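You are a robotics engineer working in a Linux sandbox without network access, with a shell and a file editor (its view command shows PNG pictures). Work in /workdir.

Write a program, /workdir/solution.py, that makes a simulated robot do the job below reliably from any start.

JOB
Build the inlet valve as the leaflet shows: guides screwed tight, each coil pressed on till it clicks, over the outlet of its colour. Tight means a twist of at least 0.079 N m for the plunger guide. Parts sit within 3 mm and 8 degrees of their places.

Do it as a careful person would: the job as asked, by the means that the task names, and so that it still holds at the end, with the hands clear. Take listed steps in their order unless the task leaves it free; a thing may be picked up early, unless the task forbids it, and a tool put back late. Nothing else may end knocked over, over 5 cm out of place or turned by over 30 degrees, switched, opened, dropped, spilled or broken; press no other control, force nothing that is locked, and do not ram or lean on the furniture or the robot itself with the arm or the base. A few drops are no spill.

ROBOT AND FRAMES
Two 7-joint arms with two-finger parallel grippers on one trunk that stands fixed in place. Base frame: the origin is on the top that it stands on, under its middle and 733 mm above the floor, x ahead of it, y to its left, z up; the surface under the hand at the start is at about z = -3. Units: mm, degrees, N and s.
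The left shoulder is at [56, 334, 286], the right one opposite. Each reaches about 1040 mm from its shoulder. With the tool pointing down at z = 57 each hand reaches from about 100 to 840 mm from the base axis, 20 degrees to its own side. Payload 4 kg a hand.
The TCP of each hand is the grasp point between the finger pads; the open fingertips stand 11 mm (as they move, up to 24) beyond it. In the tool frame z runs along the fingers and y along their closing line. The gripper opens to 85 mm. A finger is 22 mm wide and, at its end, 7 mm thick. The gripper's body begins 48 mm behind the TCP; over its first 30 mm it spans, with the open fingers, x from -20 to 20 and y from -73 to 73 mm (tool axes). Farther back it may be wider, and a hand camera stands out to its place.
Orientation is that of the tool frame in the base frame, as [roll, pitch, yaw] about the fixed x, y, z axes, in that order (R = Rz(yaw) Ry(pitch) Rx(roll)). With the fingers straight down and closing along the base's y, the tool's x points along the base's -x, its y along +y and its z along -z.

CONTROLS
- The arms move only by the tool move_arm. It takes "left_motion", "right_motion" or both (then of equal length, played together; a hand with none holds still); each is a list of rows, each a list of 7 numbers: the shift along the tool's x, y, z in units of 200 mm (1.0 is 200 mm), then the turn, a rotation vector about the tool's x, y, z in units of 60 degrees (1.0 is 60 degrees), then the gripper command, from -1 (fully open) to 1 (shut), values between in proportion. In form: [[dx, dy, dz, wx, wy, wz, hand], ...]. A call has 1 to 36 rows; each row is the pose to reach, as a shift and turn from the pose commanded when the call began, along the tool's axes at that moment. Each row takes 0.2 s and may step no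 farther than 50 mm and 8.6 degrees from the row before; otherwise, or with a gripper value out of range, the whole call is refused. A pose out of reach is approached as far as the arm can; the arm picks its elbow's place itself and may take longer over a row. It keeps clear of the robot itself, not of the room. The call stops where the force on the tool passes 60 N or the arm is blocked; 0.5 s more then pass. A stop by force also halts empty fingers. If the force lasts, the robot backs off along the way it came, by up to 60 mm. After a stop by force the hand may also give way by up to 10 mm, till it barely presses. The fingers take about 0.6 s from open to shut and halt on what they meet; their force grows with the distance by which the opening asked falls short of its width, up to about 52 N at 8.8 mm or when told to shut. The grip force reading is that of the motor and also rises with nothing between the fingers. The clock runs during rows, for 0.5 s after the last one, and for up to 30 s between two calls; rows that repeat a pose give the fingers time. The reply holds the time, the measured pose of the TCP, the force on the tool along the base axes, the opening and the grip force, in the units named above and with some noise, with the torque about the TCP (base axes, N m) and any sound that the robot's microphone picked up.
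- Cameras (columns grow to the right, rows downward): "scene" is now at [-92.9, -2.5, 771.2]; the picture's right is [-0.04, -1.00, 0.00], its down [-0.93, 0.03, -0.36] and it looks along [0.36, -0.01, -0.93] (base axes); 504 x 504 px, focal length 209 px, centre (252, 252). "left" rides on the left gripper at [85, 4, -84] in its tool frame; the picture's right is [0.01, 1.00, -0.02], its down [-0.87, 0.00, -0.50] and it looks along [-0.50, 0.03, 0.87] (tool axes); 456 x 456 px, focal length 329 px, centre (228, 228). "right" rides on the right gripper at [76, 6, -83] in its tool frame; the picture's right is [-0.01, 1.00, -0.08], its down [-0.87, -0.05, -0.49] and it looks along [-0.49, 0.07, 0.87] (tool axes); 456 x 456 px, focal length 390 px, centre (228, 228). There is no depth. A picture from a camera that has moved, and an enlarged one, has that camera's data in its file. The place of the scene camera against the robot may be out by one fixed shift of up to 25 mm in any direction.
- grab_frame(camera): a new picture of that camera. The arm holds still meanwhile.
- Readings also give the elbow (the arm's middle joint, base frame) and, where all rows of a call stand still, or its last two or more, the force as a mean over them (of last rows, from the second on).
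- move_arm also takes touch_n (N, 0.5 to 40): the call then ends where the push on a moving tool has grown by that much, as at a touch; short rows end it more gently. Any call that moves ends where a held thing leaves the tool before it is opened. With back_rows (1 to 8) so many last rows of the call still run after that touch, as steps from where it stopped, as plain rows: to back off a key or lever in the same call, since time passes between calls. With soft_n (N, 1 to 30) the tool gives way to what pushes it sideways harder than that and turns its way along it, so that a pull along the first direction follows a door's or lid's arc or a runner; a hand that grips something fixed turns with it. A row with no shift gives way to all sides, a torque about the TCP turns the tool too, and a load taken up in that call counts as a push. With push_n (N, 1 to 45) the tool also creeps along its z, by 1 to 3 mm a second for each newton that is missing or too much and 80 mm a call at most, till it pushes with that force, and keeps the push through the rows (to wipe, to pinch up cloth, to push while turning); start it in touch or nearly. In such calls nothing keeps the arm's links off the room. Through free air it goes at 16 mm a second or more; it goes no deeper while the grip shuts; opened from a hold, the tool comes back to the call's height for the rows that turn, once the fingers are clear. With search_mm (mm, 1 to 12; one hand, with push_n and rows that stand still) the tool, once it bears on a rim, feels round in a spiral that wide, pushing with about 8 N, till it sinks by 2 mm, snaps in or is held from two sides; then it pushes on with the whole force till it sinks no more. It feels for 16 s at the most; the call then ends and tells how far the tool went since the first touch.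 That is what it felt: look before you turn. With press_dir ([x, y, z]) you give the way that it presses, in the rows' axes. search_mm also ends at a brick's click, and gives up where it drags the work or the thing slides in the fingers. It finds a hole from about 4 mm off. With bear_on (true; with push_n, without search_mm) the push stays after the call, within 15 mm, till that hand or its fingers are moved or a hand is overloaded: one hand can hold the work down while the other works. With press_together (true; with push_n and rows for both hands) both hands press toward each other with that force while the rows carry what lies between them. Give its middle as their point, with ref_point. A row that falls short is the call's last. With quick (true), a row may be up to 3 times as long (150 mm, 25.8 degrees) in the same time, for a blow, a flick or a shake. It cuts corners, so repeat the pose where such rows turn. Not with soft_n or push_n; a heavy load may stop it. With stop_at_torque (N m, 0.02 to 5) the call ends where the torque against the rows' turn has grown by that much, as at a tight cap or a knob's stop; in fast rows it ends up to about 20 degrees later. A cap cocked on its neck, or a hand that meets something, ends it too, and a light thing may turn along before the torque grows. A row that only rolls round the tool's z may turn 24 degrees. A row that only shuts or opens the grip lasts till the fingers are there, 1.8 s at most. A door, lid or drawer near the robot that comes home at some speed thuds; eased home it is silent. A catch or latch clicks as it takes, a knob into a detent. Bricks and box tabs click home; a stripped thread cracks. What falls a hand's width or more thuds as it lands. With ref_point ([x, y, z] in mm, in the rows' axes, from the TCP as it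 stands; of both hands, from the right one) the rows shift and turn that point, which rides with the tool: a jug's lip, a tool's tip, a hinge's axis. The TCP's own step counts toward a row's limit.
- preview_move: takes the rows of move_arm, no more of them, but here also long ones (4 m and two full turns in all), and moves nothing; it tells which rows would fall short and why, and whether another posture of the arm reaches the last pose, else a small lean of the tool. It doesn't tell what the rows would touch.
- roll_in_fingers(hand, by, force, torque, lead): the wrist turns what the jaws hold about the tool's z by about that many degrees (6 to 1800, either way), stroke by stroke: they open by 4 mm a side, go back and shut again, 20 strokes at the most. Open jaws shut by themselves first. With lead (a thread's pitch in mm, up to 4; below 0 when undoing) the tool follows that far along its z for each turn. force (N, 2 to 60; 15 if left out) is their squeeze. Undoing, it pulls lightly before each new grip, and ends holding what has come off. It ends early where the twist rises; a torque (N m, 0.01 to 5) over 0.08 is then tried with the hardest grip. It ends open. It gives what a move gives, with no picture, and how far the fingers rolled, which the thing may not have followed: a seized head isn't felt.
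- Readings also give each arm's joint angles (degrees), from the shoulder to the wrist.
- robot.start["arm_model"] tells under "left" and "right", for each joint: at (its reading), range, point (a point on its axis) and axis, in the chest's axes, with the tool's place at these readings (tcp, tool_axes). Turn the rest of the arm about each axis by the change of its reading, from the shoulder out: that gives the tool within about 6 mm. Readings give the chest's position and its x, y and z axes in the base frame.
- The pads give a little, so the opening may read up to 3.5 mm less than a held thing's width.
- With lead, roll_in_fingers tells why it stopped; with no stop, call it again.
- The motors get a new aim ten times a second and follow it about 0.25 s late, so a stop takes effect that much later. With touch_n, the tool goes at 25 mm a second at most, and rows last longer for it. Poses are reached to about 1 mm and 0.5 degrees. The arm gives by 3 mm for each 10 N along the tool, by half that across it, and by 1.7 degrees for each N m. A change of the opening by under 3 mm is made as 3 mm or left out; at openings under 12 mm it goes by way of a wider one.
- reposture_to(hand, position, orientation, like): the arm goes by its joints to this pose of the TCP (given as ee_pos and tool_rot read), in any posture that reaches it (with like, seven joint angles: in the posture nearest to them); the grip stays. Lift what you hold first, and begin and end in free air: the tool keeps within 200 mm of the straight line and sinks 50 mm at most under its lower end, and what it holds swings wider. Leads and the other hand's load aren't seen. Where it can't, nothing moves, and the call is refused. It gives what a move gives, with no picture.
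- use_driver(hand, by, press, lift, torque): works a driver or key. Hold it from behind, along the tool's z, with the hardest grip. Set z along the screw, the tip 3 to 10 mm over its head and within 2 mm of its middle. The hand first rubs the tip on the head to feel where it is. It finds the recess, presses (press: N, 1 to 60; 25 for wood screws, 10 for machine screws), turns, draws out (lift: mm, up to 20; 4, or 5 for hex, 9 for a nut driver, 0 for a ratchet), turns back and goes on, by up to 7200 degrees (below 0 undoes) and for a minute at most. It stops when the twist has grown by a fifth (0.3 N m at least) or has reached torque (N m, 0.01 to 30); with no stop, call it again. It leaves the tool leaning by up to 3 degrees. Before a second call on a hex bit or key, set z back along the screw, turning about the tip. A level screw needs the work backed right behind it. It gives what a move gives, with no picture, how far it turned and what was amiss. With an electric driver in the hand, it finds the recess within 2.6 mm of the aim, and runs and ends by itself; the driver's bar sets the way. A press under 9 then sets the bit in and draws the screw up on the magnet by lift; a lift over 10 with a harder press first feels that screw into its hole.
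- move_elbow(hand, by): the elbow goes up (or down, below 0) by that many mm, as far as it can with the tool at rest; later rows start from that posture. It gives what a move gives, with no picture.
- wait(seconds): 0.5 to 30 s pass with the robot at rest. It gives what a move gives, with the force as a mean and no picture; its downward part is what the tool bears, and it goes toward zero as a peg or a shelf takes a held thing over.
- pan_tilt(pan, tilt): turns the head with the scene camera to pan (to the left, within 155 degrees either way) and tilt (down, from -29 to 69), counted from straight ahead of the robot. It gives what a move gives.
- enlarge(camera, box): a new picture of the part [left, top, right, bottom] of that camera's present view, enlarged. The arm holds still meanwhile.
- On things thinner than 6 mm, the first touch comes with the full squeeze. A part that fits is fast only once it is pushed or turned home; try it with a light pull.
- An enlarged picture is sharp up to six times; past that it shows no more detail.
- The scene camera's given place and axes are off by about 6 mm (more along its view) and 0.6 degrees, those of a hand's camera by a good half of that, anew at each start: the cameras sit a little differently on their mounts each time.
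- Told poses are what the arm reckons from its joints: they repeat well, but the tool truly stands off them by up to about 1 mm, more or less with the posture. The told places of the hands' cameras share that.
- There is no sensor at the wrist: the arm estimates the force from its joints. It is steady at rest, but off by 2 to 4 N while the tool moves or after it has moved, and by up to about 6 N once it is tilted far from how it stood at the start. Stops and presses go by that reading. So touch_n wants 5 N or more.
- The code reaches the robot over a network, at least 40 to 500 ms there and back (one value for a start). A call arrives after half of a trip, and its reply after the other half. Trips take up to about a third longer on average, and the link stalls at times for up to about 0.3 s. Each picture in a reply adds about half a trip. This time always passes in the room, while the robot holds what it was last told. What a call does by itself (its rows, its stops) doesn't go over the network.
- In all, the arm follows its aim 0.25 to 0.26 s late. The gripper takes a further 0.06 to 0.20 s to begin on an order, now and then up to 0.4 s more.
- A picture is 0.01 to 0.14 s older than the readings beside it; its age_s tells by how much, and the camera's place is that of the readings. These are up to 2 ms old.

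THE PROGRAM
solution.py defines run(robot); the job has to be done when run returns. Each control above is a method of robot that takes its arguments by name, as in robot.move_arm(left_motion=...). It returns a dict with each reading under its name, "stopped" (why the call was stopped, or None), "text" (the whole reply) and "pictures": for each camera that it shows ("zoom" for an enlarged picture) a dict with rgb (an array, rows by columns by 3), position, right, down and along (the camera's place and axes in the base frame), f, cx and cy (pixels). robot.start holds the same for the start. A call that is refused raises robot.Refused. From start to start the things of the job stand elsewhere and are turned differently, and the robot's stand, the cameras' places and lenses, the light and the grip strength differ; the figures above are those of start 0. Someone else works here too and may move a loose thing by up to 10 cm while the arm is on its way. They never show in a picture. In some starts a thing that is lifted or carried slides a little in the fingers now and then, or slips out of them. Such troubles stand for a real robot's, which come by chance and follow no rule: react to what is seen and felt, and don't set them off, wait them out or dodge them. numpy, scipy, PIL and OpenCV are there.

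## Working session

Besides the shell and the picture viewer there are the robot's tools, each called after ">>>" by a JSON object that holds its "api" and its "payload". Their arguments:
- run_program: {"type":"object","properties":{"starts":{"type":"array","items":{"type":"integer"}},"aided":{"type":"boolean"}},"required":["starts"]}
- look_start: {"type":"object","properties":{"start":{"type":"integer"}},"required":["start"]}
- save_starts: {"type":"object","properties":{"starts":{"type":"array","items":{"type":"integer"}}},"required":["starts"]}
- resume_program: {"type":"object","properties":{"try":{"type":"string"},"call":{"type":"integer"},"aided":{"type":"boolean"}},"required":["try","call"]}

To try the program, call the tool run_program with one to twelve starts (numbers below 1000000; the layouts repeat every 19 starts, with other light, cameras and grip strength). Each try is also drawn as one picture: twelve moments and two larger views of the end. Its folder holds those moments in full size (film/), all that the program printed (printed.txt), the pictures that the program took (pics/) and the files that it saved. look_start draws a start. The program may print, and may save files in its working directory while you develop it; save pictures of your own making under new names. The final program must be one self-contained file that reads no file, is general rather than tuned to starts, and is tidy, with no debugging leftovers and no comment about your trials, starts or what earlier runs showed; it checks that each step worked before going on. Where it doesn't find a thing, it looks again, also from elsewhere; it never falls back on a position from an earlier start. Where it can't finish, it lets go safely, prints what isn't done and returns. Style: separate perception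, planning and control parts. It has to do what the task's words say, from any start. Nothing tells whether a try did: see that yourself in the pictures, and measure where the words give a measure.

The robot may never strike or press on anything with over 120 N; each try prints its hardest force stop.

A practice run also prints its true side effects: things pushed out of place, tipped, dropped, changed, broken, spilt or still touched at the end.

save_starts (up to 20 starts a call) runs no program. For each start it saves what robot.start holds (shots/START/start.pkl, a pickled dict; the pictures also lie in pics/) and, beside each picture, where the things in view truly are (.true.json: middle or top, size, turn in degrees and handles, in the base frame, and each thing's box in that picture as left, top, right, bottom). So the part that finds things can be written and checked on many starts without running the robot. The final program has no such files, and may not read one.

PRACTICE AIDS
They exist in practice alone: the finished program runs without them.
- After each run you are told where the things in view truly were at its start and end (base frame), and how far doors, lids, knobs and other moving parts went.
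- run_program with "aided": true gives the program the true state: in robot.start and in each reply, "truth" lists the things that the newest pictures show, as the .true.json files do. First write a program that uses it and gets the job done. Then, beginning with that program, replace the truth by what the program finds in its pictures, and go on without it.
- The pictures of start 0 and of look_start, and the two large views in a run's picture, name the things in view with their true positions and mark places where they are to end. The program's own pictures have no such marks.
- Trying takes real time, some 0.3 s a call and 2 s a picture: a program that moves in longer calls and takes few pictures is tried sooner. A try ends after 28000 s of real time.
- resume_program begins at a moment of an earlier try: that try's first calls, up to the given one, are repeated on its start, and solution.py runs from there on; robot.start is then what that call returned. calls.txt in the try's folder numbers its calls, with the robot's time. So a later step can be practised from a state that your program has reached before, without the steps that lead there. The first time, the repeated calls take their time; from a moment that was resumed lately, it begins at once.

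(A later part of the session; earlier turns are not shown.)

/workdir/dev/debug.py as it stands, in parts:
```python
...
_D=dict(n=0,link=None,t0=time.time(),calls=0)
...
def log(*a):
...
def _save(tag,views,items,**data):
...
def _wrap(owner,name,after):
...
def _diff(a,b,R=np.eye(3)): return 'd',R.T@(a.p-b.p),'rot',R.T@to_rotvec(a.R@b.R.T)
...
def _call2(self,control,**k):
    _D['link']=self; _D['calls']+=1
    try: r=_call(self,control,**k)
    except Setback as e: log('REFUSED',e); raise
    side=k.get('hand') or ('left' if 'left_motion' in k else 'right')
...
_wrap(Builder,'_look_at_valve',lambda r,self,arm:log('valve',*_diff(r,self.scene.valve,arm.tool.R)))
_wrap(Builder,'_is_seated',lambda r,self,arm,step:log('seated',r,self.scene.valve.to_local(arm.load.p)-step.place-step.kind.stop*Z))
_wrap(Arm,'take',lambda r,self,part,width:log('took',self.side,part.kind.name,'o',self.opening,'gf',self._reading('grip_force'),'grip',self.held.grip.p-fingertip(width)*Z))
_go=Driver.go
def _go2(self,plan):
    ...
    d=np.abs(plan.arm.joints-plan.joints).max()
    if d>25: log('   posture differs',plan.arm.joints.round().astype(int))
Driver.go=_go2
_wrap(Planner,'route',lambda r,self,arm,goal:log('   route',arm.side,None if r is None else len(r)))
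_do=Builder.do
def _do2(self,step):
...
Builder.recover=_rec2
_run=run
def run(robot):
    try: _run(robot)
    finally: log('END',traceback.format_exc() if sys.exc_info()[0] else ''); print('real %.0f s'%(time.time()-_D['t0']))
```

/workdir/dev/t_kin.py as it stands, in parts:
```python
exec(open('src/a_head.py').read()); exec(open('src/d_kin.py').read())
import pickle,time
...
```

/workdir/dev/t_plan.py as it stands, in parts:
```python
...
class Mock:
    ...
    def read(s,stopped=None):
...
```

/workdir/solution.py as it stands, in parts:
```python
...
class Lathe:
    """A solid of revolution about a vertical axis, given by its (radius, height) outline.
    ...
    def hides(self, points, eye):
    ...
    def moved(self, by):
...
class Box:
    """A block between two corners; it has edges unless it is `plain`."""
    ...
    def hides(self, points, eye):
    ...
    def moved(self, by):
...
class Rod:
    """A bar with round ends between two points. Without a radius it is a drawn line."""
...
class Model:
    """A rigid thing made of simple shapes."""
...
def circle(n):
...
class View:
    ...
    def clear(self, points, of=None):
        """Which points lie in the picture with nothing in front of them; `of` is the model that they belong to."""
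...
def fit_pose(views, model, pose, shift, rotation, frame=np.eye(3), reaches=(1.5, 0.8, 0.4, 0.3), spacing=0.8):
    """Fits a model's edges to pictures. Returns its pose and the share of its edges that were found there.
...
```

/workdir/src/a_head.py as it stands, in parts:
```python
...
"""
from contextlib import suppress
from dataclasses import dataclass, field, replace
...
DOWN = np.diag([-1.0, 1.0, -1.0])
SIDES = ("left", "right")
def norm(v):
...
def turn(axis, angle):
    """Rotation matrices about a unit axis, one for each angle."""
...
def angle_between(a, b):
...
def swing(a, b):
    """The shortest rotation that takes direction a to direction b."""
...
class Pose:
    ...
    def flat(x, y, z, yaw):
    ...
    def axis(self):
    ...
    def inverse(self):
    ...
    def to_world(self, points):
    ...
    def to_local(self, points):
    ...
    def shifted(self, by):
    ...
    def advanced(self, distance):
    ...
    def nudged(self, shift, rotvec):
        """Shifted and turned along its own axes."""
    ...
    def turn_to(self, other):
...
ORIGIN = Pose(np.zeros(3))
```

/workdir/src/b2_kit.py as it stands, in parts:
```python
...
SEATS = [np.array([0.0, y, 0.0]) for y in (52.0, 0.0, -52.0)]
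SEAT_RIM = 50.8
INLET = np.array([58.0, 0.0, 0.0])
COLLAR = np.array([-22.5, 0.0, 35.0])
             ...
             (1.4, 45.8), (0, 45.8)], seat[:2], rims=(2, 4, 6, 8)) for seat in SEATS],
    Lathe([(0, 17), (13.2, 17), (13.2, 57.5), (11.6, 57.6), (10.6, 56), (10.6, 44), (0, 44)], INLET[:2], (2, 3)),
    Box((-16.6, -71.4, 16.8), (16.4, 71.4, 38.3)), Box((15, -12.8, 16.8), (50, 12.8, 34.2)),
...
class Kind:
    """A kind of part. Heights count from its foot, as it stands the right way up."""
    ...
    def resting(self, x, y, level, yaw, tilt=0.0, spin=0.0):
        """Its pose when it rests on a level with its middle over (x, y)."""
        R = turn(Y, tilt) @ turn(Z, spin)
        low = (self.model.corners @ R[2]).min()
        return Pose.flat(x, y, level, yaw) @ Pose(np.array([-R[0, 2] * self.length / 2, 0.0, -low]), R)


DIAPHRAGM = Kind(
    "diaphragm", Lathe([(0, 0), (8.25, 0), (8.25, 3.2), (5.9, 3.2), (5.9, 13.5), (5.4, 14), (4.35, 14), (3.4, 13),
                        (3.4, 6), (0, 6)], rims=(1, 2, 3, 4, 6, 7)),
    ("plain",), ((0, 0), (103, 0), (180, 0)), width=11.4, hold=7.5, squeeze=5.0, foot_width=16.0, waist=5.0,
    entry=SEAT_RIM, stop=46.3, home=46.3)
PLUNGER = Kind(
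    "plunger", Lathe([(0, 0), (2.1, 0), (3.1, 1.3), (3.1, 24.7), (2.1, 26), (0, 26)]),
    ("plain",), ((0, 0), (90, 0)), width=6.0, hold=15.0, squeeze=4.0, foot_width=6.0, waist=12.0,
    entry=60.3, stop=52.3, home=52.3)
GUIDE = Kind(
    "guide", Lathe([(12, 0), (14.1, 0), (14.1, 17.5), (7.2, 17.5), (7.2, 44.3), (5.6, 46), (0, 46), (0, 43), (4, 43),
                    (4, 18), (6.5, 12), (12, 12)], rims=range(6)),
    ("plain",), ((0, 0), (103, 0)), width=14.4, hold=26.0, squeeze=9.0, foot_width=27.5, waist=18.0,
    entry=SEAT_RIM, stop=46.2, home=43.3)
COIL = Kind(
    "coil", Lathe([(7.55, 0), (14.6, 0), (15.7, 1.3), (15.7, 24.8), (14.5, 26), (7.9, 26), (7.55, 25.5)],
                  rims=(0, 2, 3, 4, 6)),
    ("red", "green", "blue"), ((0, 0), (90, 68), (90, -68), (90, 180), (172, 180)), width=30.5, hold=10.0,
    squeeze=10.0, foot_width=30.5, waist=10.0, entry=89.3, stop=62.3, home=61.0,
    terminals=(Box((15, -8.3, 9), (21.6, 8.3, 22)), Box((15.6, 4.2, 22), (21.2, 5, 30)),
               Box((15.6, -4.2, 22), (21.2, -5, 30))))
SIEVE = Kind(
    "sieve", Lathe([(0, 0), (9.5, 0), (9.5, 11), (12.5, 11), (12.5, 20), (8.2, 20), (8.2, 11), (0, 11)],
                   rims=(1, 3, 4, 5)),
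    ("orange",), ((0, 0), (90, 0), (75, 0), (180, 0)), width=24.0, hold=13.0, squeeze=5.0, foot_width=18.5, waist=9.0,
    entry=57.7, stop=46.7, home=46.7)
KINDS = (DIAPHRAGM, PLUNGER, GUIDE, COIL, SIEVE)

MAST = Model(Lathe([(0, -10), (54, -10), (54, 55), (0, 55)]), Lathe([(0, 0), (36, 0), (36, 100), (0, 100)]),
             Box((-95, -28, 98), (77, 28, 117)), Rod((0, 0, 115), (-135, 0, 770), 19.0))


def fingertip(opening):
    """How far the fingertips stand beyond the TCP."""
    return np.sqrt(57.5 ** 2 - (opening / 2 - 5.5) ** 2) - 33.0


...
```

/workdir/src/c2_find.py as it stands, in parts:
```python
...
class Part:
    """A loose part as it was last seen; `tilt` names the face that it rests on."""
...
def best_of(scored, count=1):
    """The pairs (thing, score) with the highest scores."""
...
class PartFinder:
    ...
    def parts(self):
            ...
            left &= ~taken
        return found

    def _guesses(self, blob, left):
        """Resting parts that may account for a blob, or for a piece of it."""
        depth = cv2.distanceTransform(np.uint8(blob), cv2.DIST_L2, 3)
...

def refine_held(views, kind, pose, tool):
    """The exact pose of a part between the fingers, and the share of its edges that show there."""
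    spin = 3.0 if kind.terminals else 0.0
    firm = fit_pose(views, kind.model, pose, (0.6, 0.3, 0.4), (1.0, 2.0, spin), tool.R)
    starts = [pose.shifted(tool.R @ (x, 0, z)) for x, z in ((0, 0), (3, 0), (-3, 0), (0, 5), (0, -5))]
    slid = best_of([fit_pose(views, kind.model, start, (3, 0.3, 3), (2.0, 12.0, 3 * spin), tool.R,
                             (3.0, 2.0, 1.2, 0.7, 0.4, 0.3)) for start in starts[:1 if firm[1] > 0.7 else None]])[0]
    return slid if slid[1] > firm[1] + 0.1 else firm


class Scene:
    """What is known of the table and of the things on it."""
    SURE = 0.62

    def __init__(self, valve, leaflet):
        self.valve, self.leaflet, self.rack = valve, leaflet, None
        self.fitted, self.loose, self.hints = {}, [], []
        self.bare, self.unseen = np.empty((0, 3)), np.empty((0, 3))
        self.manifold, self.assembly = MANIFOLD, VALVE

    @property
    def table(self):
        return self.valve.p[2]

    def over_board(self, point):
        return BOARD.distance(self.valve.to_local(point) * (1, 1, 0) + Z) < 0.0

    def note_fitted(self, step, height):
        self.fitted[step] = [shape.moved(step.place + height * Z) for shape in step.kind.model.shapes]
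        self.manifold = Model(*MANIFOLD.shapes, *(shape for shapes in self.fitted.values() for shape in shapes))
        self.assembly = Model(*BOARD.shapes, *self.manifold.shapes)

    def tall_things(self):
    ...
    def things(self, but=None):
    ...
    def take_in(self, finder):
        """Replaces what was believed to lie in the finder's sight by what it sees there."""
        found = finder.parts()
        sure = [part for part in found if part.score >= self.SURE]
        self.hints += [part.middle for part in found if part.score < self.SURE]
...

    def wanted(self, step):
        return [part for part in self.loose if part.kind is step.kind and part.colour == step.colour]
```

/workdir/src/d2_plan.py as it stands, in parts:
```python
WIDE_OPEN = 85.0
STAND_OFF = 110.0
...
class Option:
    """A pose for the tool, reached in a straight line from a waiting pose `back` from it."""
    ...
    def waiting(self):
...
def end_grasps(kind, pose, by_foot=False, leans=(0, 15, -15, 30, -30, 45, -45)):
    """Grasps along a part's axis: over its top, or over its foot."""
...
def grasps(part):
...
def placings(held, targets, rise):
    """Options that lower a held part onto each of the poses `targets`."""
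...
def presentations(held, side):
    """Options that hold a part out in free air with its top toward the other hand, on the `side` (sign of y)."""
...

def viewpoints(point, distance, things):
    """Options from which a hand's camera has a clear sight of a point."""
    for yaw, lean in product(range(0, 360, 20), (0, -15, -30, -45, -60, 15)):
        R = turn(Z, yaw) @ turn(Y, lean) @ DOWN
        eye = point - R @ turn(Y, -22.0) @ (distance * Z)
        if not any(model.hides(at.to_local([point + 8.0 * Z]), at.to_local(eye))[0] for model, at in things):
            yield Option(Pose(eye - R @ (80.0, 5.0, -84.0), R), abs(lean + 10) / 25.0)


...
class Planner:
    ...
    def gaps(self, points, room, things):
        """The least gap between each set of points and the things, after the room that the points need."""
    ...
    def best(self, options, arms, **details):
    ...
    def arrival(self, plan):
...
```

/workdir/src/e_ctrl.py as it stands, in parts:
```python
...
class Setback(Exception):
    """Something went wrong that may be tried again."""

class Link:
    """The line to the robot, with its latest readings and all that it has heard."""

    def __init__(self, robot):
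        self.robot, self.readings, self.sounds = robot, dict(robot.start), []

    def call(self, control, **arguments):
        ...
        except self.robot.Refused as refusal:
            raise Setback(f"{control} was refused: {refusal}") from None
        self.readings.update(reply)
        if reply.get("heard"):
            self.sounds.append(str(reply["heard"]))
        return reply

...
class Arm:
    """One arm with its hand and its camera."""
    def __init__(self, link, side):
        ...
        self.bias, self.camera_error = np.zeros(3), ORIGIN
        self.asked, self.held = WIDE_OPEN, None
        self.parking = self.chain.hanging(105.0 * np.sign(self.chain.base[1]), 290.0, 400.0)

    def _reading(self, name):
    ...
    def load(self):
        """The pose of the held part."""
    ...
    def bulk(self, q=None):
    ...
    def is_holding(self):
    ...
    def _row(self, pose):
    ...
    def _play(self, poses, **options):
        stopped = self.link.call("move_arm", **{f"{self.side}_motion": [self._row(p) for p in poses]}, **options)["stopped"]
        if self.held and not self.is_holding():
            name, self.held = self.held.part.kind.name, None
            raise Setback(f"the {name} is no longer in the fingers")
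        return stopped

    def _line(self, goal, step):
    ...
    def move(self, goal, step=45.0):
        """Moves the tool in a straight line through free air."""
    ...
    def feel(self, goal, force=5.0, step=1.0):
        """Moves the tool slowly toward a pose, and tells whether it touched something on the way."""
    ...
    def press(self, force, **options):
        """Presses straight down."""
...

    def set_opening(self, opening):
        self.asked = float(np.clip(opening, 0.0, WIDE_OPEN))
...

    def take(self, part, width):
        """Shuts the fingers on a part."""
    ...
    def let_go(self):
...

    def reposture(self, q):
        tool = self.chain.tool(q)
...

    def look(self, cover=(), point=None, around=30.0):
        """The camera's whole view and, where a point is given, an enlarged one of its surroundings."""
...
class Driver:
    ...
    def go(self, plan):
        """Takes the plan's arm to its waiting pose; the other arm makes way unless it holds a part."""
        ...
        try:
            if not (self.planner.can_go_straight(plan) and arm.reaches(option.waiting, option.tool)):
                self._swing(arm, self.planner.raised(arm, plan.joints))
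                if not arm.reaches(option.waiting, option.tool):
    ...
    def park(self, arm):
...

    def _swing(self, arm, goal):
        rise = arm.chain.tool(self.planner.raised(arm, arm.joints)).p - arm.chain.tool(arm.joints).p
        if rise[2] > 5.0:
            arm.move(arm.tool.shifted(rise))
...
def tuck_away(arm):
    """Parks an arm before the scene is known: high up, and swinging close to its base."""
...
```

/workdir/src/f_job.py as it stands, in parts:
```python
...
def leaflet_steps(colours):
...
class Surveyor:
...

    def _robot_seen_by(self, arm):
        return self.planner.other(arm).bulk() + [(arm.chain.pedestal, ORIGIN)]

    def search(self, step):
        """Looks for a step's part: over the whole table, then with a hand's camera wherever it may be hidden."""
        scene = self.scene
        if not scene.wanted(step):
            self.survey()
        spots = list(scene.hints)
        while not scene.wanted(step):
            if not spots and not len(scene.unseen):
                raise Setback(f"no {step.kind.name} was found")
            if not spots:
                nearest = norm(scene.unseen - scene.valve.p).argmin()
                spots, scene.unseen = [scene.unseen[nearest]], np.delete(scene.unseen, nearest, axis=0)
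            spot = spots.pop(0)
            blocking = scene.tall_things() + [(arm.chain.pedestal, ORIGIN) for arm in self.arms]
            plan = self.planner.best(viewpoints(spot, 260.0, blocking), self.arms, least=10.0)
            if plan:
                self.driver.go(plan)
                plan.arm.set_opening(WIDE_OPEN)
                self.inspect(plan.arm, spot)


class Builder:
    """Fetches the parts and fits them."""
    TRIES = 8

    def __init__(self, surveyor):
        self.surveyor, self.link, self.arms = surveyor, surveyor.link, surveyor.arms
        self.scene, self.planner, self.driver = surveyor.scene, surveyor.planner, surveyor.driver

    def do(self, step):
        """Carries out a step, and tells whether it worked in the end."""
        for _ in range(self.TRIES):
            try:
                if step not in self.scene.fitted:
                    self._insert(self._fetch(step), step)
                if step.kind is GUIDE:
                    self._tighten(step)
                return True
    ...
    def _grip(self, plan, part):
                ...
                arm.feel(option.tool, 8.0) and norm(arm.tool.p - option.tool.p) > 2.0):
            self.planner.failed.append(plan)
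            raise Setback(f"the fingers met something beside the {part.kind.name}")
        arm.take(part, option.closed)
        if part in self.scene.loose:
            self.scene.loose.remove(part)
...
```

View /workdir/dev/m.png

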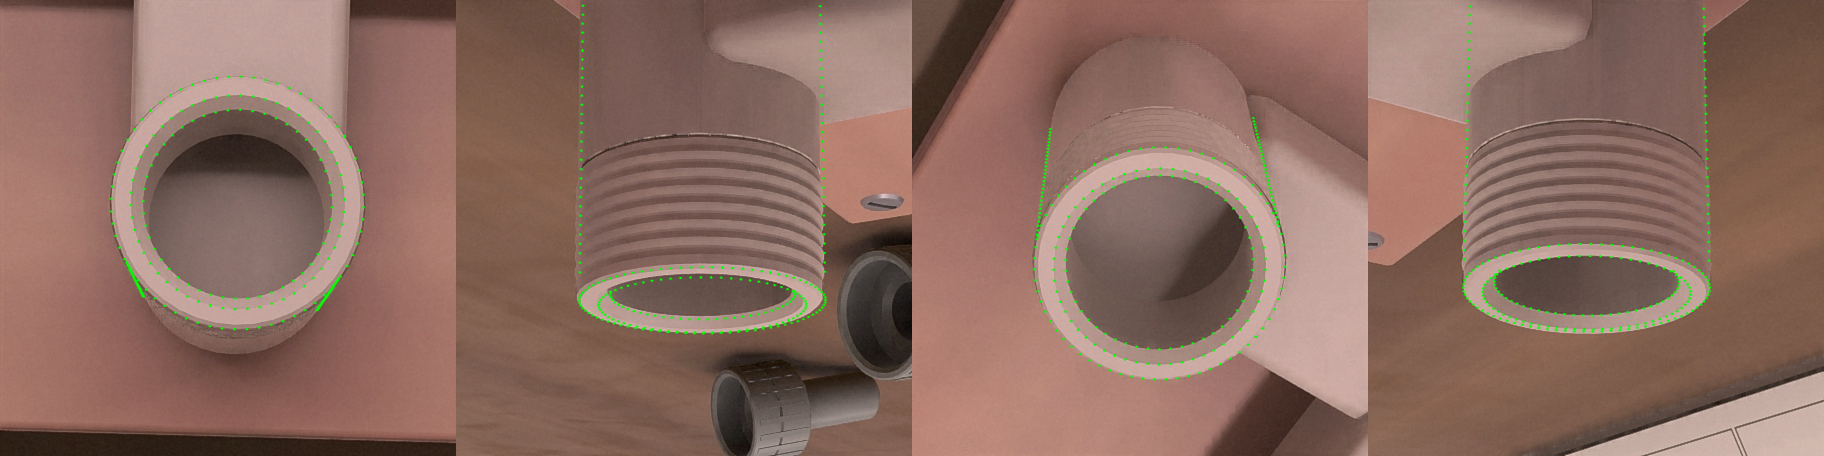

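```bash
cd /workdir && cp -r src old/src_v2 && python3 - <<'E'
def sub(s,a,b,n=1):
    assert s.count(a)>=1,a
    return s.replace(a,b)
p='src/b2_kit.py'; s=open(p).read()
s=sub(s,"INLET = np.array([58.0,","INLET = np.array([56.0,")
s=sub(s,"Lathe([(0, 17), (13.2, 17), (13.2, 57.5), (11.6, 57.6), (10.6, 56), (10.6, 44), (0, 44)], INLET[:2], (2, 3)),","Lathe([(0, 17), (13.2, 17), (13.2, 57.6), (11.15, 58), (9.9, 56.8), (9.9, 44), (0, 44)], INLET[:2], (2, 3, 4)),")
a=s.index("DIAPHRAGM = Kind("); b=s.index("def fingertip")
s=s[:a]+'''DIAPHRAGM = Kind(
    "diaphragm",
    Lathe([(0, 0), (7.2, 0), (8.07, 1.1), (8.07, 3.4), (5.8, 4.2), (5.8, 13.75), (5.4, 14), (4.3, 14), (3.35, 13.2),
           (3.35, 6), (0, 6)], rims=(2, 3, 4, 5, 7, 8)),
    colours=("plain",), rests=((0, 0), (103, 0), (180, 0)),
    width=11.4, hold=7.5, squeeze=5.0, foot_width=16.0, waist=5.0, entry=SEAT_RIM, stop=46.0, home=46.0)
PLUNGER = Kind(
    "plunger",
    Lathe([(0, 0), (2.1, 0), (3.1, 1.2), (3.1, 24.8), (2.1, 26), (0, 26)]),
    colours=("plain",), rests=((0, 0), (90, 0)),
    width=6.0, hold=15.0, squeeze=4.0, foot_width=6.0, waist=12.0, entry=60.0, stop=52.0, home=52.0)
GUIDE = Kind(
    "guide",
    Lathe([(11.45, 1), (12.6, 0), (14.05, 0.45), (14.3, 1.5), (14.3, 17.3), (13.5, 18.1), (7.25, 18.1), (7.25, 44.5),
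           (5.6, 46.1), (0, 46.1), (0, 43), (4, 43), (4, 18), (6.5, 12), (11.4, 12)], rims=(0, 2, 4, 6, 7, 8)),
    colours=("plain",), rests=((0, 0), (103, 0), (90, 0)),
    width=14.4, hold=26.0, squeeze=9.0, foot_width=27.5, waist=18.0, entry=72.0, stop=46.0, home=43.0)
COIL = Kind(
    "coil",
    Lathe([(7.55, 0), (14.4, 0), (15.4, 1), (15.4, 24.9), (14.35, 26), (7.9, 26), (7.55, 25.6)], rims=(0, 2, 3, 4, 6)),
    colours=("red", "green", "blue"), rests=((0, 0), (90, 68), (90, -68), (90, 180), (172, 180)),
    width=30.5, hold=10.0, squeeze=10.0, foot_width=30.5, waist=10.0, entry=89.1, stop=62.0, home=61.0,
    terminals=(Box((14.5, -8, 9), (20.9, 8, 22)), Box((14.3, 4.1, 22), (20.7, 4.9, 30.3)),
               Box((14.3, -4.1, 22), (20.7, -4.9, 30.3))))
SIEVE = Kind(
    "sieve",
    Lathe([(0, 0), (9.5, 0), (9.5, 11), (12.45, 11), (12.45, 20), (8.35, 20), (8.35, 11), (0, 11)], rims=(1, 3, 4, 5)),
    colours=("orange",), rests=((0, 0), (90, 0), (75, 0), (180, 0)),
    width=24.0, hold=13.0, squeeze=5.0, foot_width=18.5, waist=9.0, entry=58.0, stop=47.0, home=47.0)
KINDS = (DIAPHRAGM, PLUNGER, GUIDE, COIL, SIEVE)

MAST = Model(Lathe([(0, -10), (54, -10), (54, 55), (40, 70), (36, 90), (0, 90)]), Box((-95, -29, 86), (72, 29, 106)),
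             Lathe([(0, 86), (34, 86), (34, 114), (0, 114)], (-85, 0)), Rod((-2, 0, 110), (-150, 0, 760), 20.0))


'''+s[b:]
s=sub(s,"low = (self.model.corners @ R[2]).min()\n","low = (self.model.corners @ R[2]).min() + 0.04 * self.body.radius * abs(R[0, 2])\n")
open(p,'w').write(s)

p='src/c2_find.py'; s=open(p).read()
a=s.index("def refine_held"); b=s.index("class Scene")
s=s[:a]+'''def refine_held(views, kind, pose, tool):
    """The exact pose of a part between the fingers, and the share of its edges that show there."""
    spin = 3.0 if kind.terminals else 0.0

    def fits(shifts, leans, *freedom, **details):
        starts = [tool.nudged(shift, lean * Y) @ tool.inverse() @ pose for shift, lean in product(shifts, leans)]
        return best_of(fit_pose(views[-1:], kind.model, start, *freedom, tool.R, **details) for start in starts)[0]

    tool = tool.advanced(15.0)
    firm = fits([-0.8 * X, 0 * X, 0.8 * X], [0], (0.6, 0.4, 0.3), (1.0, 1.5, spin + 1.0))
    if firm[1] > 0.75:
        return firm
    slid = fits([x * X for x in (-3, 0, 3)] + [z * Z for z in (-4, 4, 8)], [0, 12, -12], (3, 0.4, 3),
                (1.0, 12.0, 2 * spin + 1.0), reaches=(2.5, 1.5, 0.8, 0.4, 0.3))
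    return slid if slid[1] > firm[1] + 0.08 else firm


def refine_seated(views, kind, home):
    """The pose of a part in its place or over it, and the share of its edges that show there."""
    spin = 5.0 if kind.terminals else 0.0
    straight = best_of(fit_pose(views, kind.model, home.advanced(rise), (0.05, 0.05, 2.0), (0.5, 0.5, spin))
                       for rise in (0.0, 1.5, 3.0, 5.0, 8.0))[0]
    if straight[1] > 0.7:
        return straight
    cocked = best_of(fit_pose(views, kind.model, home.nudged(4.0 * Z, lean), (2, 2, 2), (10, 10, spin),
                              reaches=(2.5, 1.5, 0.8, 0.4, 0.3)) for lean in [0 * X, *(12.0 * circle(6))])[0]
    return cocked if cocked[1] > straight[1] + 0.12 else straight


'''+s[b:]
s=sub(s,'''        return found


def refine_resting''','''        left = len(SEATS) - sum(step.kind is PLUNGER for step in self.scene.fitted)
        return sorted(found, key=lambda part: -part.score)[:left]


def refine_resting''')
s=sub(s,'''        self.fitted[step] = [shape.moved(step.place + height * Z) for shape in step.kind.model.shapes]
''','''        """Notes the height at which a step's part sits in the valve, or None where it does not."""
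        self.fitted.pop(step, None)
        if height is not None:
            self.fitted[step] = [shape.moved(step.place + height * Z) for shape in step.kind.model.shapes]
''')
s=sub(s,"self.fitted, self.loose, self.hints = {}, [], []","self.fitted, self.loose, self.hints, self.mistaken = {}, [], [], []")
s=sub(s,'''        found = finder.parts()
''','''        found = [part for part in finder.parts() if part.score > 0.9 or not any(
            (part.kind, part.tilt) == (other.kind, other.tilt) and norm(part.middle - other.middle) < 10.0
            for other in self.mistaken)]
''')
open(p,'w').write(s)

p='src/d2_plan.py'; s=open(p).read()
s=sub(s,'''def viewpoints(point, distance, things):
    """Options from which a hand's camera has a clear sight of a point."""
    for yaw, lean in product(range(0, 360, 20), (0, -15, -30, -45, -60, 15)):
        R = turn(Z, yaw) @ turn(Y, lean) @ DOWN
        eye = point - R @ turn(Y, -22.0) @ (distance * Z)
        if not any(model.hides(at.to_local([point + 8.0 * Z]), at.to_local(eye))[0] for model, at in things):
            yield Option(Pose(eye - R @ (80.0, 5.0, -84.0), R), abs(lean + 10) / 25.0)
''','''def viewpoints(point, distance, things, unlike=()):
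    """Options from which a hand's camera has a clear sight of a point, and another one than some earlier views."""
    for yaw, lean in product(range(0, 360, 20), (0, 15, -15, -30, -45)):
        R = turn(Z, yaw) @ turn(Y, lean) @ DOWN
        eye = point - R @ turn(Y, -22.0) @ (distance * Z)
        if all(angle_between(eye - point, view.camera.p - point) > 30.0 for view in unlike) and not any(
                model.hides(at.to_local([point + 8.0 * Z]), at.to_local(eye))[0] for model, at in things):
            yield Option(Pose(eye - R @ (80.0, 5.0, -84.0), R), abs(lean) / 25.0)
''')
open(p,'w').write(s)

p='src/e_ctrl.py'; s=open(p).read()
s=sub(s,'''        self.asked, self.held = WIDE_OPEN, None
''','''        self.asked, self.held = WIDE_OPEN, None
        self.way_out, self.lost_at = None, None
''')
s=sub(s,'''        stopped = self.link.call("move_arm", **{f"{self.side}_motion": [self._row(p) for p in poses]}, **options)["stopped"]
        if self.held and not self.is_holding():
            name, self.held = self.held.part.kind.name, None
            raise Setback(f"the {name} is no longer in the fingers")
        return stopped
''','''        return self._act("move_arm", **{f"{self.side}_motion": [self._row(pose) for pose in poses]}, **options)

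    def _act(self, control, **arguments):
        """Carries out a move, makes sure that the load is still there, and tells why the move stopped early."""
        stopped = self.link.call(control, **arguments)["stopped"]
        if self.held and not self.is_holding():
            name, self.lost_at, self.held = self.held.part.kind.name, self.load.p, None
            raise Setback(f"the {name} slipped out of the fingers")
        return stopped
''')
a=s.index("    def reposture(self, q):"); b=s.index("    def look(self")
s=s[:a]+'''    def reposture(self, q, halvings=2):
        """Goes to a posture by the joints, in shorter legs where the robot finds no way for the whole."""
        tool = self.chain.tool(q)
        try:
            stopped = self._act("reposture_to", hand=self.side, position=tool.p.tolist(), like=q.tolist(),
                                orientation=Rotation.from_matrix(tool.R).as_euler("xyz", degrees=True).tolist())
        except Refusal:
            if not halvings:
                raise
            for leg in ((self.joints + q) / 2, q):
                self.reposture(leg, halvings - 1)
        else:
            if stopped:
                raise Setback(f"the {self.side} arm was stopped: {stopped}")

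    def withdraw(self, step=25.0):
        """Backs out to where it waited before it came close to something."""
        if self.way_out and norm(self.way_out.p - self.tool.p) > 3.0:
            self.move(Pose(self.way_out.p, self.tool.R), step)
        self.way_out = None

    def screw(self, by, torque):
        """Turns what stands between the fingers along its thread, and tells whether the twist rose to the torque."""
        reply = self.link.call("roll_in_fingers", hand=self.side, by=by, force=30, torque=torque,
                               lead=THREAD_LEAD if by > 0 else -THREAD_LEAD)
        self.asked = self.opening
        return "rose to the torque" in str(reply["stopped"])

'''+s[b:]
s=sub(s,'''class Link:''','''class Refusal(Setback):
    """The robot declined a call, and nothing moved."""


class Link:''').replace('raise Setback(f"{control} was refused','raise Refusal(f"{control} was refused')
s=sub(s,'''        try:
            if not (self.planner.can_go''','''        arm.way_out = None
        try:
            if not (self.planner.can_go''')
s=sub(s,'''            self.planner.failed.append(plan)
            raise
''','''            self.planner.failed.append(plan)
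            raise
        arm.way_out = option.waiting
''')
s=sub(s,'''    def _swing(self, arm, goal):
''','''    def _swing(self, arm, goal):
        arm.way_out = None
''')
s=sub(s,'''        self.robot, self.readings, self.sounds = robot, dict(robot.start), []''','''        self.robot, self.readings, self.clicks = robot, dict(robot.start), 0''').replace("its latest readings and all that it has heard","its latest readings and the number of clicks that it has heard")
s=sub(s,'''        if reply.get("heard"):
            self.sounds.append(str(reply["heard"]))
''','''        self.clicks += any(word in str(reply.get("heard")) for word in ("snap", "click"))
''')
s=sub(s,'''    def set_opening(self, opening):''','''    def lean_on(self, depth):
        """Aims so far below what the hand touches, slowly: the arm's own give then makes the force."""
        self._play(self._line(self.tool.shifted(-depth * Z), 0.6))

    def set_opening(self, opening):''')
open(p,'w').write(s)
p='src/b2_kit.py'; s=open(p).read()
s=sub(s,"KINDS = (DIAPHRAGM, PLUNGER, GUIDE, COIL, SIEVE)\n","KINDS = (DIAPHRAGM, PLUNGER, GUIDE, COIL, SIEVE)\nTHREAD_LEAD = 1.5\nTIGHT = 0.079       # N m\n")
open(p,'w').write(s)
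p='src/a_head.py'; s=open(p).read()
s=sub(s,"from contextlib","from collections import Counter\nfrom contextlib"); open(p,'w').write(s)

p='src/f_job.py'; s=open(p).read()
a=s.index("    def _robot_seen_by")
s=s[:a]+'''    def _robot_seen_by(self, arm):
        return self.planner.other(arm).bulk() + [(arm.chain.pedestal, ORIGIN)]

    def approach(self, point, distance, unlike=()):
        """Brings an empty hand's camera to where it sees a point. Returns that arm, or None where none can."""
        blocking = self.scene.tall_things() + [(arm.chain.pedestal, ORIGIN) for arm in self.arms]
        plan = self.planner.best(viewpoints(point, distance, blocking, unlike), self.arms, least=10.0)
        if plan is None:
            return None
        self.driver.go(plan)
        plan.arm.open_wide()
        return plan.arm

    def search(self, step):
        """Looks for a step's part: over the whole table, then with a hand's camera wherever it may be hidden."""
        scene = self.scene
        if not scene.wanted(step):
            self.survey()
        spots = list(scene.hints)
        while not scene.wanted(step):
            if not spots and not len(scene.unseen):
                raise Missing(f"no {step.kind.name} was found")
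            if not spots:
                nearest = norm(scene.unseen - scene.valve.p).argmin()
                spots, scene.unseen = [scene.unseen[nearest]], np.delete(scene.unseen, nearest, axis=0)
            spot = spots.pop(0)
            with suppress(Setback):
                if arm := self.approach(spot, 280.0):
                    self.inspect(arm, spot)

    def examine(self, step, arm=None):
        """Looks at a step's place, first with the given arm, and notes what it finds there.

        Returns the height of the part's foot where it sits straight in its place, or else None.
        """
        scene, kind, views = self.scene, step.kind, []
        scene.note_fitted(step, None)
        home = scene.valve @ Pose(step.place + kind.home * Z)
        pose, share = home, 0.0
        while share < 0.5 and len(views) < 3:
            arm = arm if arm and not views else self.approach(home.advanced(kind.length).p, 190.0, views)
            if arm is None:
                break
            middle = home.to_world(kind.shell.middle)
            views.append(arm.look([(scene.manifold, scene.valve)], middle, kind.model.radius + 14.0)[-1])
            pose, share = refine_seated(views, kind, home)
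        scene.loose = [part for part in scene.loose if norm(part.middle - pose.to_world(kind.shell.middle)) > 12.0]
        if share < 0.42:
            return None
        height = scene.valve.to_local(pose.p)[2]
        askew = pose.turn_to(home) if kind.terminals else angle_between(pose.axis, Z)
        if height > kind.stop + 2.0 or askew > 7.0:
            scene.loose.append(Part(kind, step.colour, pose, 0.0, 2.0))
            return None
        scene.note_fitted(step, height)
        return height


class Builder:
    """Fetches the parts and fits them."""
    TRIES = 12

    def __init__(self, surveyor, steps):
        self.surveyor, self.link, self.arms = surveyor, surveyor.link, surveyor.arms
        self.scene, self.planner, self.driver = surveyor.scene, surveyor.planner, surveyor.driver
        self.steps, self.done, self.fast = steps, set(), set()

    def build(self):
        """Works through the steps in their order. Returns those that could not be done."""
        setbacks = Counter()
        while (left := [step for step in self.steps if step not in self.done]) and setbacks[left[0]] < self.TRIES:
            try:
                if not self._clear_up(left[0]):
                    self._do(left[0])
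            except Setback as setback:
                print(f"{left[0].name}: {setback}")
                setbacks[left[0]] += self.TRIES // 2 if isinstance(setback, Missing) else 1
        with suppress(Setback):
            self._empty_hands()
        for arm in 2 * self.arms:
            with suppress(Setback):
                self.driver.park(arm)
        return left

    def _do(self, step):
        arm = None
        if step not in self.scene.fitted:
            arm = self._fetch(step)
            self._insert(arm, step)
        if step.kind in (GUIDE, COIL) and step not in self.fast:
            arm = self._tighten(step, arm) if step.kind is GUIDE else self._press_on(step)
        self._empty_hands()
        height = self.surveyor.examine(step, arm)
        if height is None or height > step.kind.home + 2.0:
            self.fast.discard(step)
            raise Setback("the part does not sit as it should")
        self.done.add(step)

    def _empty_hands(self):
        """Gets both hands into free air, with nothing in them."""
        for arm in sorted(self.arms, key=lambda arm: arm.held is not None):
            arm.withdraw()
            if arm.held:
                self._put_down(arm)

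    def _clear_up(self, step):
        """Deals with what a setback has left behind. Tells whether a part had fallen."""
        self._empty_hands()
        falls = [arm.lost_at for arm in self.arms if arm.lost_at is not None]
        if not falls:
            return False
        self.scene.mistaken.clear()
        self.surveyor.survey()
        uppermost = {tuple(other.place): other for other in self.steps if other in self.done}
        for other in [*uppermost.values(), step]:
            near = norm((self.scene.valve.to_world(other.place) - falls[0])[:2]) < 60.0
            if near and other not in self.fast and self.surveyor.examine(other) is None:
                self.done.discard(other)
        for arm in self.arms:
            arm.lost_at = None
        return True

    # ---- fetching

    def _fetch(self, step):
        """Returns an arm that holds the step's part by its top."""
        for _ in range(3):
            arm = self._pick(step)
            if arm.held.part.tilt and abs(arm.held.grip.axis[1]) < 0.5:
                arm = self._hand_over(arm)
            if self._plan_insertion(arm, step):
                return arm
            self._put_down(arm)
        raise Setback("no grip on the part lets the hand reach the valve")

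    def _pick(self, step):
        plan, part = None, None
        for _ in range(8):
            if part is None:
                self.surveyor.search(step)
                part, plan = self._choose(step)
            if plan:
                self.driver.go(plan)
                plan.arm.open_wide()
            arm = plan.arm if plan else self.surveyor.approach(part.middle, 230.0)
            part = self._look_closely(arm, step, part) if arm else part
            plan = part and self.planner.best(grasps(part), self.arms, but=part)
            if plan is None:
                self.scene.dismiss(part)
                part = None
            elif plan.arm is arm and arm.tool.turn_to(plan.option.tool) < 50.0 and norm(
                    arm.tool.p - plan.option.waiting.p) < 45.0:
                self._grip(plan, part)
                self.scene.loose.remove(part)
                arm.move(arm.tool.shifted(12.0 * Z), 5.0)
                arm.withdraw()
                return arm
        raise Setback(f"no {step.kind.name} could be gripped")

    def _choose(self, step):
        """The wanted part that is surest, and a plan to take it if there is one."""
        parts = sorted(self.scene.wanted(step), key=lambda part: -part.score)
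        plans = ((part, self.planner.best(grasps(part), self.arms, but=part)) for part in parts)
        return next((pair for pair in plans if pair[1]), (parts[0], None))

    def _look_closely(self, arm, step, expected):
        """The wanted part that lies nearest to where one was expected, with its exact pose; None if there is none."""
        views = self.surveyor.inspect(arm, expected.middle)
        part = min(self.scene.wanted(step), key=lambda p: norm(p.middle - expected.middle), default=None)
        if part is None or norm(part.middle - expected.middle) > 150.0:
            return None
        part.pose, share = refine_resting(views, part)
        if share < 0.5:
            self.scene.dismiss(part)
            return None
        return part

    def _grip(self, plan, part):
        arm, option = plan.arm, plan.option
        self.driver.go(plan)
        arm.set_opening(option.opening)
        arm.move(option.tool.advanced(-35.0))
        if arm.feel(option.tool.advanced(-5.0), 8.0, 3.0) or (
                arm.feel(option.tool, 8.0) and norm(arm.tool.p - option.tool.p) > 2.0):
            self.planner.failed.append(plan)
            raise Setback(f"the fingers met something beside the {part.kind.name}")
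        arm.take(part, option.closed)

    def _look_at_load(self, arm, cover=()):
        """Measures how the part lies in the fingers. Returns the views."""
        kind = arm.held.part.kind
        views = arm.look(cover, arm.load.to_world(kind.shell.middle), kind.model.radius + 10.0)
        pose, share = refine_held(views, kind, arm.load, arm.tool)
        if share > 0.4:
            arm.held.grip = arm.tool.inverse() @ pose
        return views

    def _hand_over(self, giver):
        """Passes a part that was not standing upright to the other hand, which takes it by its top."""
        taker, kind = self.planner.other(giver), giver.held.part.kind

        def taking(pose, q=None):
            return self.planner.best(end_grasps(kind, pose, leans=(0,)), [taker], beside=giver.bulk(q))

        def needed(plan):
            if plan is None:
                raise Setback("the hands cannot meet")
            return plan

        shown = self.planner.plans(presentations(giver.held, np.sign(taker.chain.base[1])), [giver], least=20.0)
        showing = needed(next((plan for plan in islice(shown, 30)
                               if taking(plan.option.tool @ giver.held.grip, self.planner.arrival(plan))), None))
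        self.driver.go(showing)
        giver.move(showing.option.tool)
        own_view = self._look_at_load(giver)[-1]
        self.driver.go(needed(taking(giver.load)))
        taker.open_wide()
        part = replace(giver.held.part, pose=giver.load, tilt=0.0)
        views = [own_view, taker.look(giver.bulk(), part.middle, 36.0)[-1]]
        part.pose, _ = fit_pose(views, kind.model, part.pose, (2, 2, 2), (2, 2, 2), reaches=(3, 2, 1.2, 0.7, 0.5))
        self._grip(needed(taking(part.pose)), part)
        giver.let_go()
        giver.withdraw()
        self.driver.park(giver)
        return taker

    def _put_down(self, arm):
        """Sets the held part down on a bare spot, on the face that it rested on."""
        part = arm.held.part
        rest = part.kind.resting(0, 0, 0, 0) if part.tilt == 0 else Pose(ORIGIN.p, part.pose.R)
        rest = rest.shifted(-(rest.to_world(part.kind.model.corners)[:, 2].min()) * Z)
        room = self.planner.gaps(self.scene.bare[:, None] + 10.0 * Z, 0.0, self.scene.things())
        spots = sorted(self.scene.bare[room >= self.planner.FAR], key=lambda spot: norm(spot - (340.0, 0.0, 0.0)))
        targets = [Pose.flat(*spot, yaw) @ rest for spot in spots[:12] for yaw in range(0, 360, 30)]
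        plan = self.planner.best(placings(arm.held, targets, STAND_OFF), [arm])
        if plan is None:
            raise Setback("there is no spot to put the part down")
        self.driver.go(plan)
        arm.move(plan.option.tool.shifted(14.0 * Z))
        arm.feel(plan.option.tool.shifted(-4.0 * Z), step=0.7)
        self.scene.loose.append(replace(part, pose=plan.option.tool @ arm.held.grip, score=2.0))
        arm.let_go()
        arm.withdraw()

    # ---- fitting

    def _plan_insertion(self, arm, step):
        if angle_between(arm.held.grip.axis, -Z) > 20.0:
            return None
        spins = (0,) if step.kind.terminals else range(0, 360, 15)
        targets = [self.scene.valve @ Pose(step.place + step.kind.home * Z, turn(Z, spin)) for spin in spins]
        return self.planner.best(placings(arm.held, targets, step.kind.entry - step.kind.home + 55.0), [arm])

    def _insert(self, arm, step):
        """Lowers the held part into its place and lets go of it."""
        kind, valve, clicks = step.kind, self.scene.valve, self.link.clicks
        self.driver.go(self._plan_insertion(arm, step))

        def tool_for(height):
            spin = valve.yaw if kind.terminals else arm.load.yaw
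            return Pose.flat(*valve.to_world(step.place + height * Z), spin) @ arm.held.grip.inverse()

        def is_down():
            return valve.to_local(arm.load.p)[2] < kind.stop + 1.5

        for _ in range(3):
            arm.move(tool_for(kind.entry + 14.0), 25.0)
            valve = self._look_at_valve(arm)
            if angle_between(arm.held.grip.axis, -Z) > 25.0:
                raise Setback(f"the {kind.name} has turned in the fingers")
            for rise in (5.0, 2.0):
                arm.feel(tool_for(kind.entry + rise), step=2.0)
            arm.feel(tool_for(kind.stop - 2.0))
            if not is_down():
                arm.press(8.0, search_mm=3.0)
            self._look_at_load(arm, [(self.scene.manifold, valve)])
            if is_down():
                break
        else:
            raise Setback("the part does not go into its place")
        for force in (25.0, 45.0) if kind is COIL else ():
            arm.press(force)
            if self.link.clicks > clicks:
                self.fast.add(step)
                break
        arm.let_go()
        self.scene.note_fitted(step, kind.stop)

    def _look_at_valve(self, arm):
        """The valve's pose as the hand sees it, along with how the part lies in the fingers."""
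        view = self._look_at_load(arm)[0]
        view.cover.append((arm.held.part.kind.model, arm.load))
        valve, share = fit_pose([view], self.scene.assembly, self.scene.valve, (1.0, 1.0, 0.01), (0.01, 0.01, 0.01),
                                spacing=1.2)
        return valve if share > 0.4 else self.scene.valve

    def _come_over(self, step, tips, spins, opening):
        """Brings an empty hand over a fitted part, to lower its fingertips to a height. Returns the plan."""
        self._empty_hands()
        at = step.place + (tips + fingertip(opening)) * Z
        options = [Option(self.scene.valve @ Pose(at, turn(Z, spin) @ DOWN), 0.0, 70.0 * Z, opening, opening)
                   for spin in spins]
        plan = self.planner.best(options, self.arms)
        if plan is None:
            raise Setback(f"no hand can reach the {step.kind.name}")
        self.driver.go(plan)
        plan.arm.set_opening(opening)
        return plan

    def _tighten(self, step, arm):
        """Screws a guide down until the twist is well over what counts as tight. Returns the arm that did it."""
        tips = GUIDE.stop + GUIDE.hold
        arm = arm or self._come_over(step, tips, range(0, 360, 30), GUIDE.width + 8.0).arm
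        around = self.scene.valve.to_world(step.place + (tips + fingertip(GUIDE.width)) * Z)
        arm.feel(Pose(around, swing(arm.tool.axis, -Z) @ arm.tool.R), 8.0, 3.0)
        if not any(arm.screw(1080, 2.0 * TIGHT) for _ in range(2)):
            self._loosen(step)
            raise Setback("the guide does not take its thread")
        self.fast.add(step)
        return arm

    def _press_on(self, step):
        """Presses on a coil's top with the fingertips until it clicks. Returns the arm that did it."""
        clicks = self.link.clicks
        plan = self._come_over(step, COIL.stop + COIL.length + 4.0, (0, 180), GUIDE.width + 3.0)
        plan.arm.move(plan.option.tool, 15.0)
        plan.arm.feel(plan.option.tool.shifted(-8.0 * Z))
        plan.arm.lean_on(17.0)
        if self.link.clicks == clicks:
            self._loosen(step)
            raise Setback("the coil did not click")
        self.fast.add(step)
        return plan.arm

    def _loosen(self, step):
        """Counts a part that sits in the valve as a loose one, to be taken out and fitted anew."""
        self.scene.note_fitted(step, None)
        pose = self.scene.valve @ Pose(step.place + step.kind.stop * Z)
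        self.scene.loose.append(Part(step.kind, step.colour, pose, 0.0, 2.0))


def run(robot):
    link = Link(robot)
    arms = [Arm(link, side) for side in SIDES]
    try:
        for arm in arms:
            tuck_away(arm)
        surveyor = Surveyor(link, arms)
        steps = leaflet_steps(surveyor.calibrate())
    except Setback as setback:
        print(f"Not done: the whole valve ({setback}).")
        return
    left = Builder(surveyor, steps).build()
    print("Not done: " + ", ".join(step.name for step in left) + "." if left else "The valve is built.")
'''
open(p,'w').write(s)
p='src/e_ctrl.py'; s=open(p).read()
s=sub(s,'''class Link:''','''class Missing(Setback):
    """A part was not found anywhere."""


class Link:''')
s=sub(s,'''    def take(self, part, width):''','''    def open_wide(self):
        if self.asked < WIDE_OPEN and not self.held:
            self.set_opening(WIDE_OPEN)

    def take(self, part, width):''')
open(p,'w').write(s)
p='src/c2_find.py'; s=open(p).read()
s=sub(s,'''    def wanted(self, step):''','''    def dismiss(self, part):
        """Forgets what was taken for a part, and is wary of seeing the same again."""
        if part in self.loose:
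            self.loose.remove(part)
            self.mistaken.append(part)

    def wanted(self, step):''')
open(p,'w').write(s)

p='dev/debug.py'; s=open(p).read()
a=s.index("_wrap(Builder,'_is_seated'"); b=s.index("_wrap(Arm,'take'")
s=s[:a]+'''_wrap(None,'refine_seated',lambda r,views,kind,home:log('seat %s %.2f'%(kind.name,r[1]),*_diff(r[0],home),_save('seat',views,[(kind.model,r[0])],guess=(home.p,home.R))))
_lg=Arm.let_go
def _lg2(self):
    if self.held and 'B' in _D: log('let go at',_D['B'].scene.valve.to_local(self.load.p))
    _lg(self)
Arm.let_go=_lg2
'''+s[b:]
a=s.index("_do=Builder.do"); b=s.index("_run=run")
s=s[:a]+'''_do=Builder._do
def _do2(self,step):
    _D['B']=self; log('=====',step.name); return _do(self,step)
Builder._do=_do2
def print(*a,file=None):
    import builtins
    if file is None: log('!!!!!',*a)
    builtins.print(*a,file=file)
'''+s[b:]
s=sub(s,"    _D['link']=self; _D['calls']+=1\n","    _D['link']=self; _D['calls']+=1\n    if _D['calls']>1300: raise TimeoutError\n")
s=sub(s,"    try: _run(robot)\n","    try: _run(robot)\n    except TimeoutError: print('dev limit')\n")
s=s.replace("    if d>25: log(","    if d>45: log(")
open(p,'w').write(s)
E
python3 dev/build.py; python3 -m pyflakes solution.py 2>/dev/null | head
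```

```text
2091 lines
```

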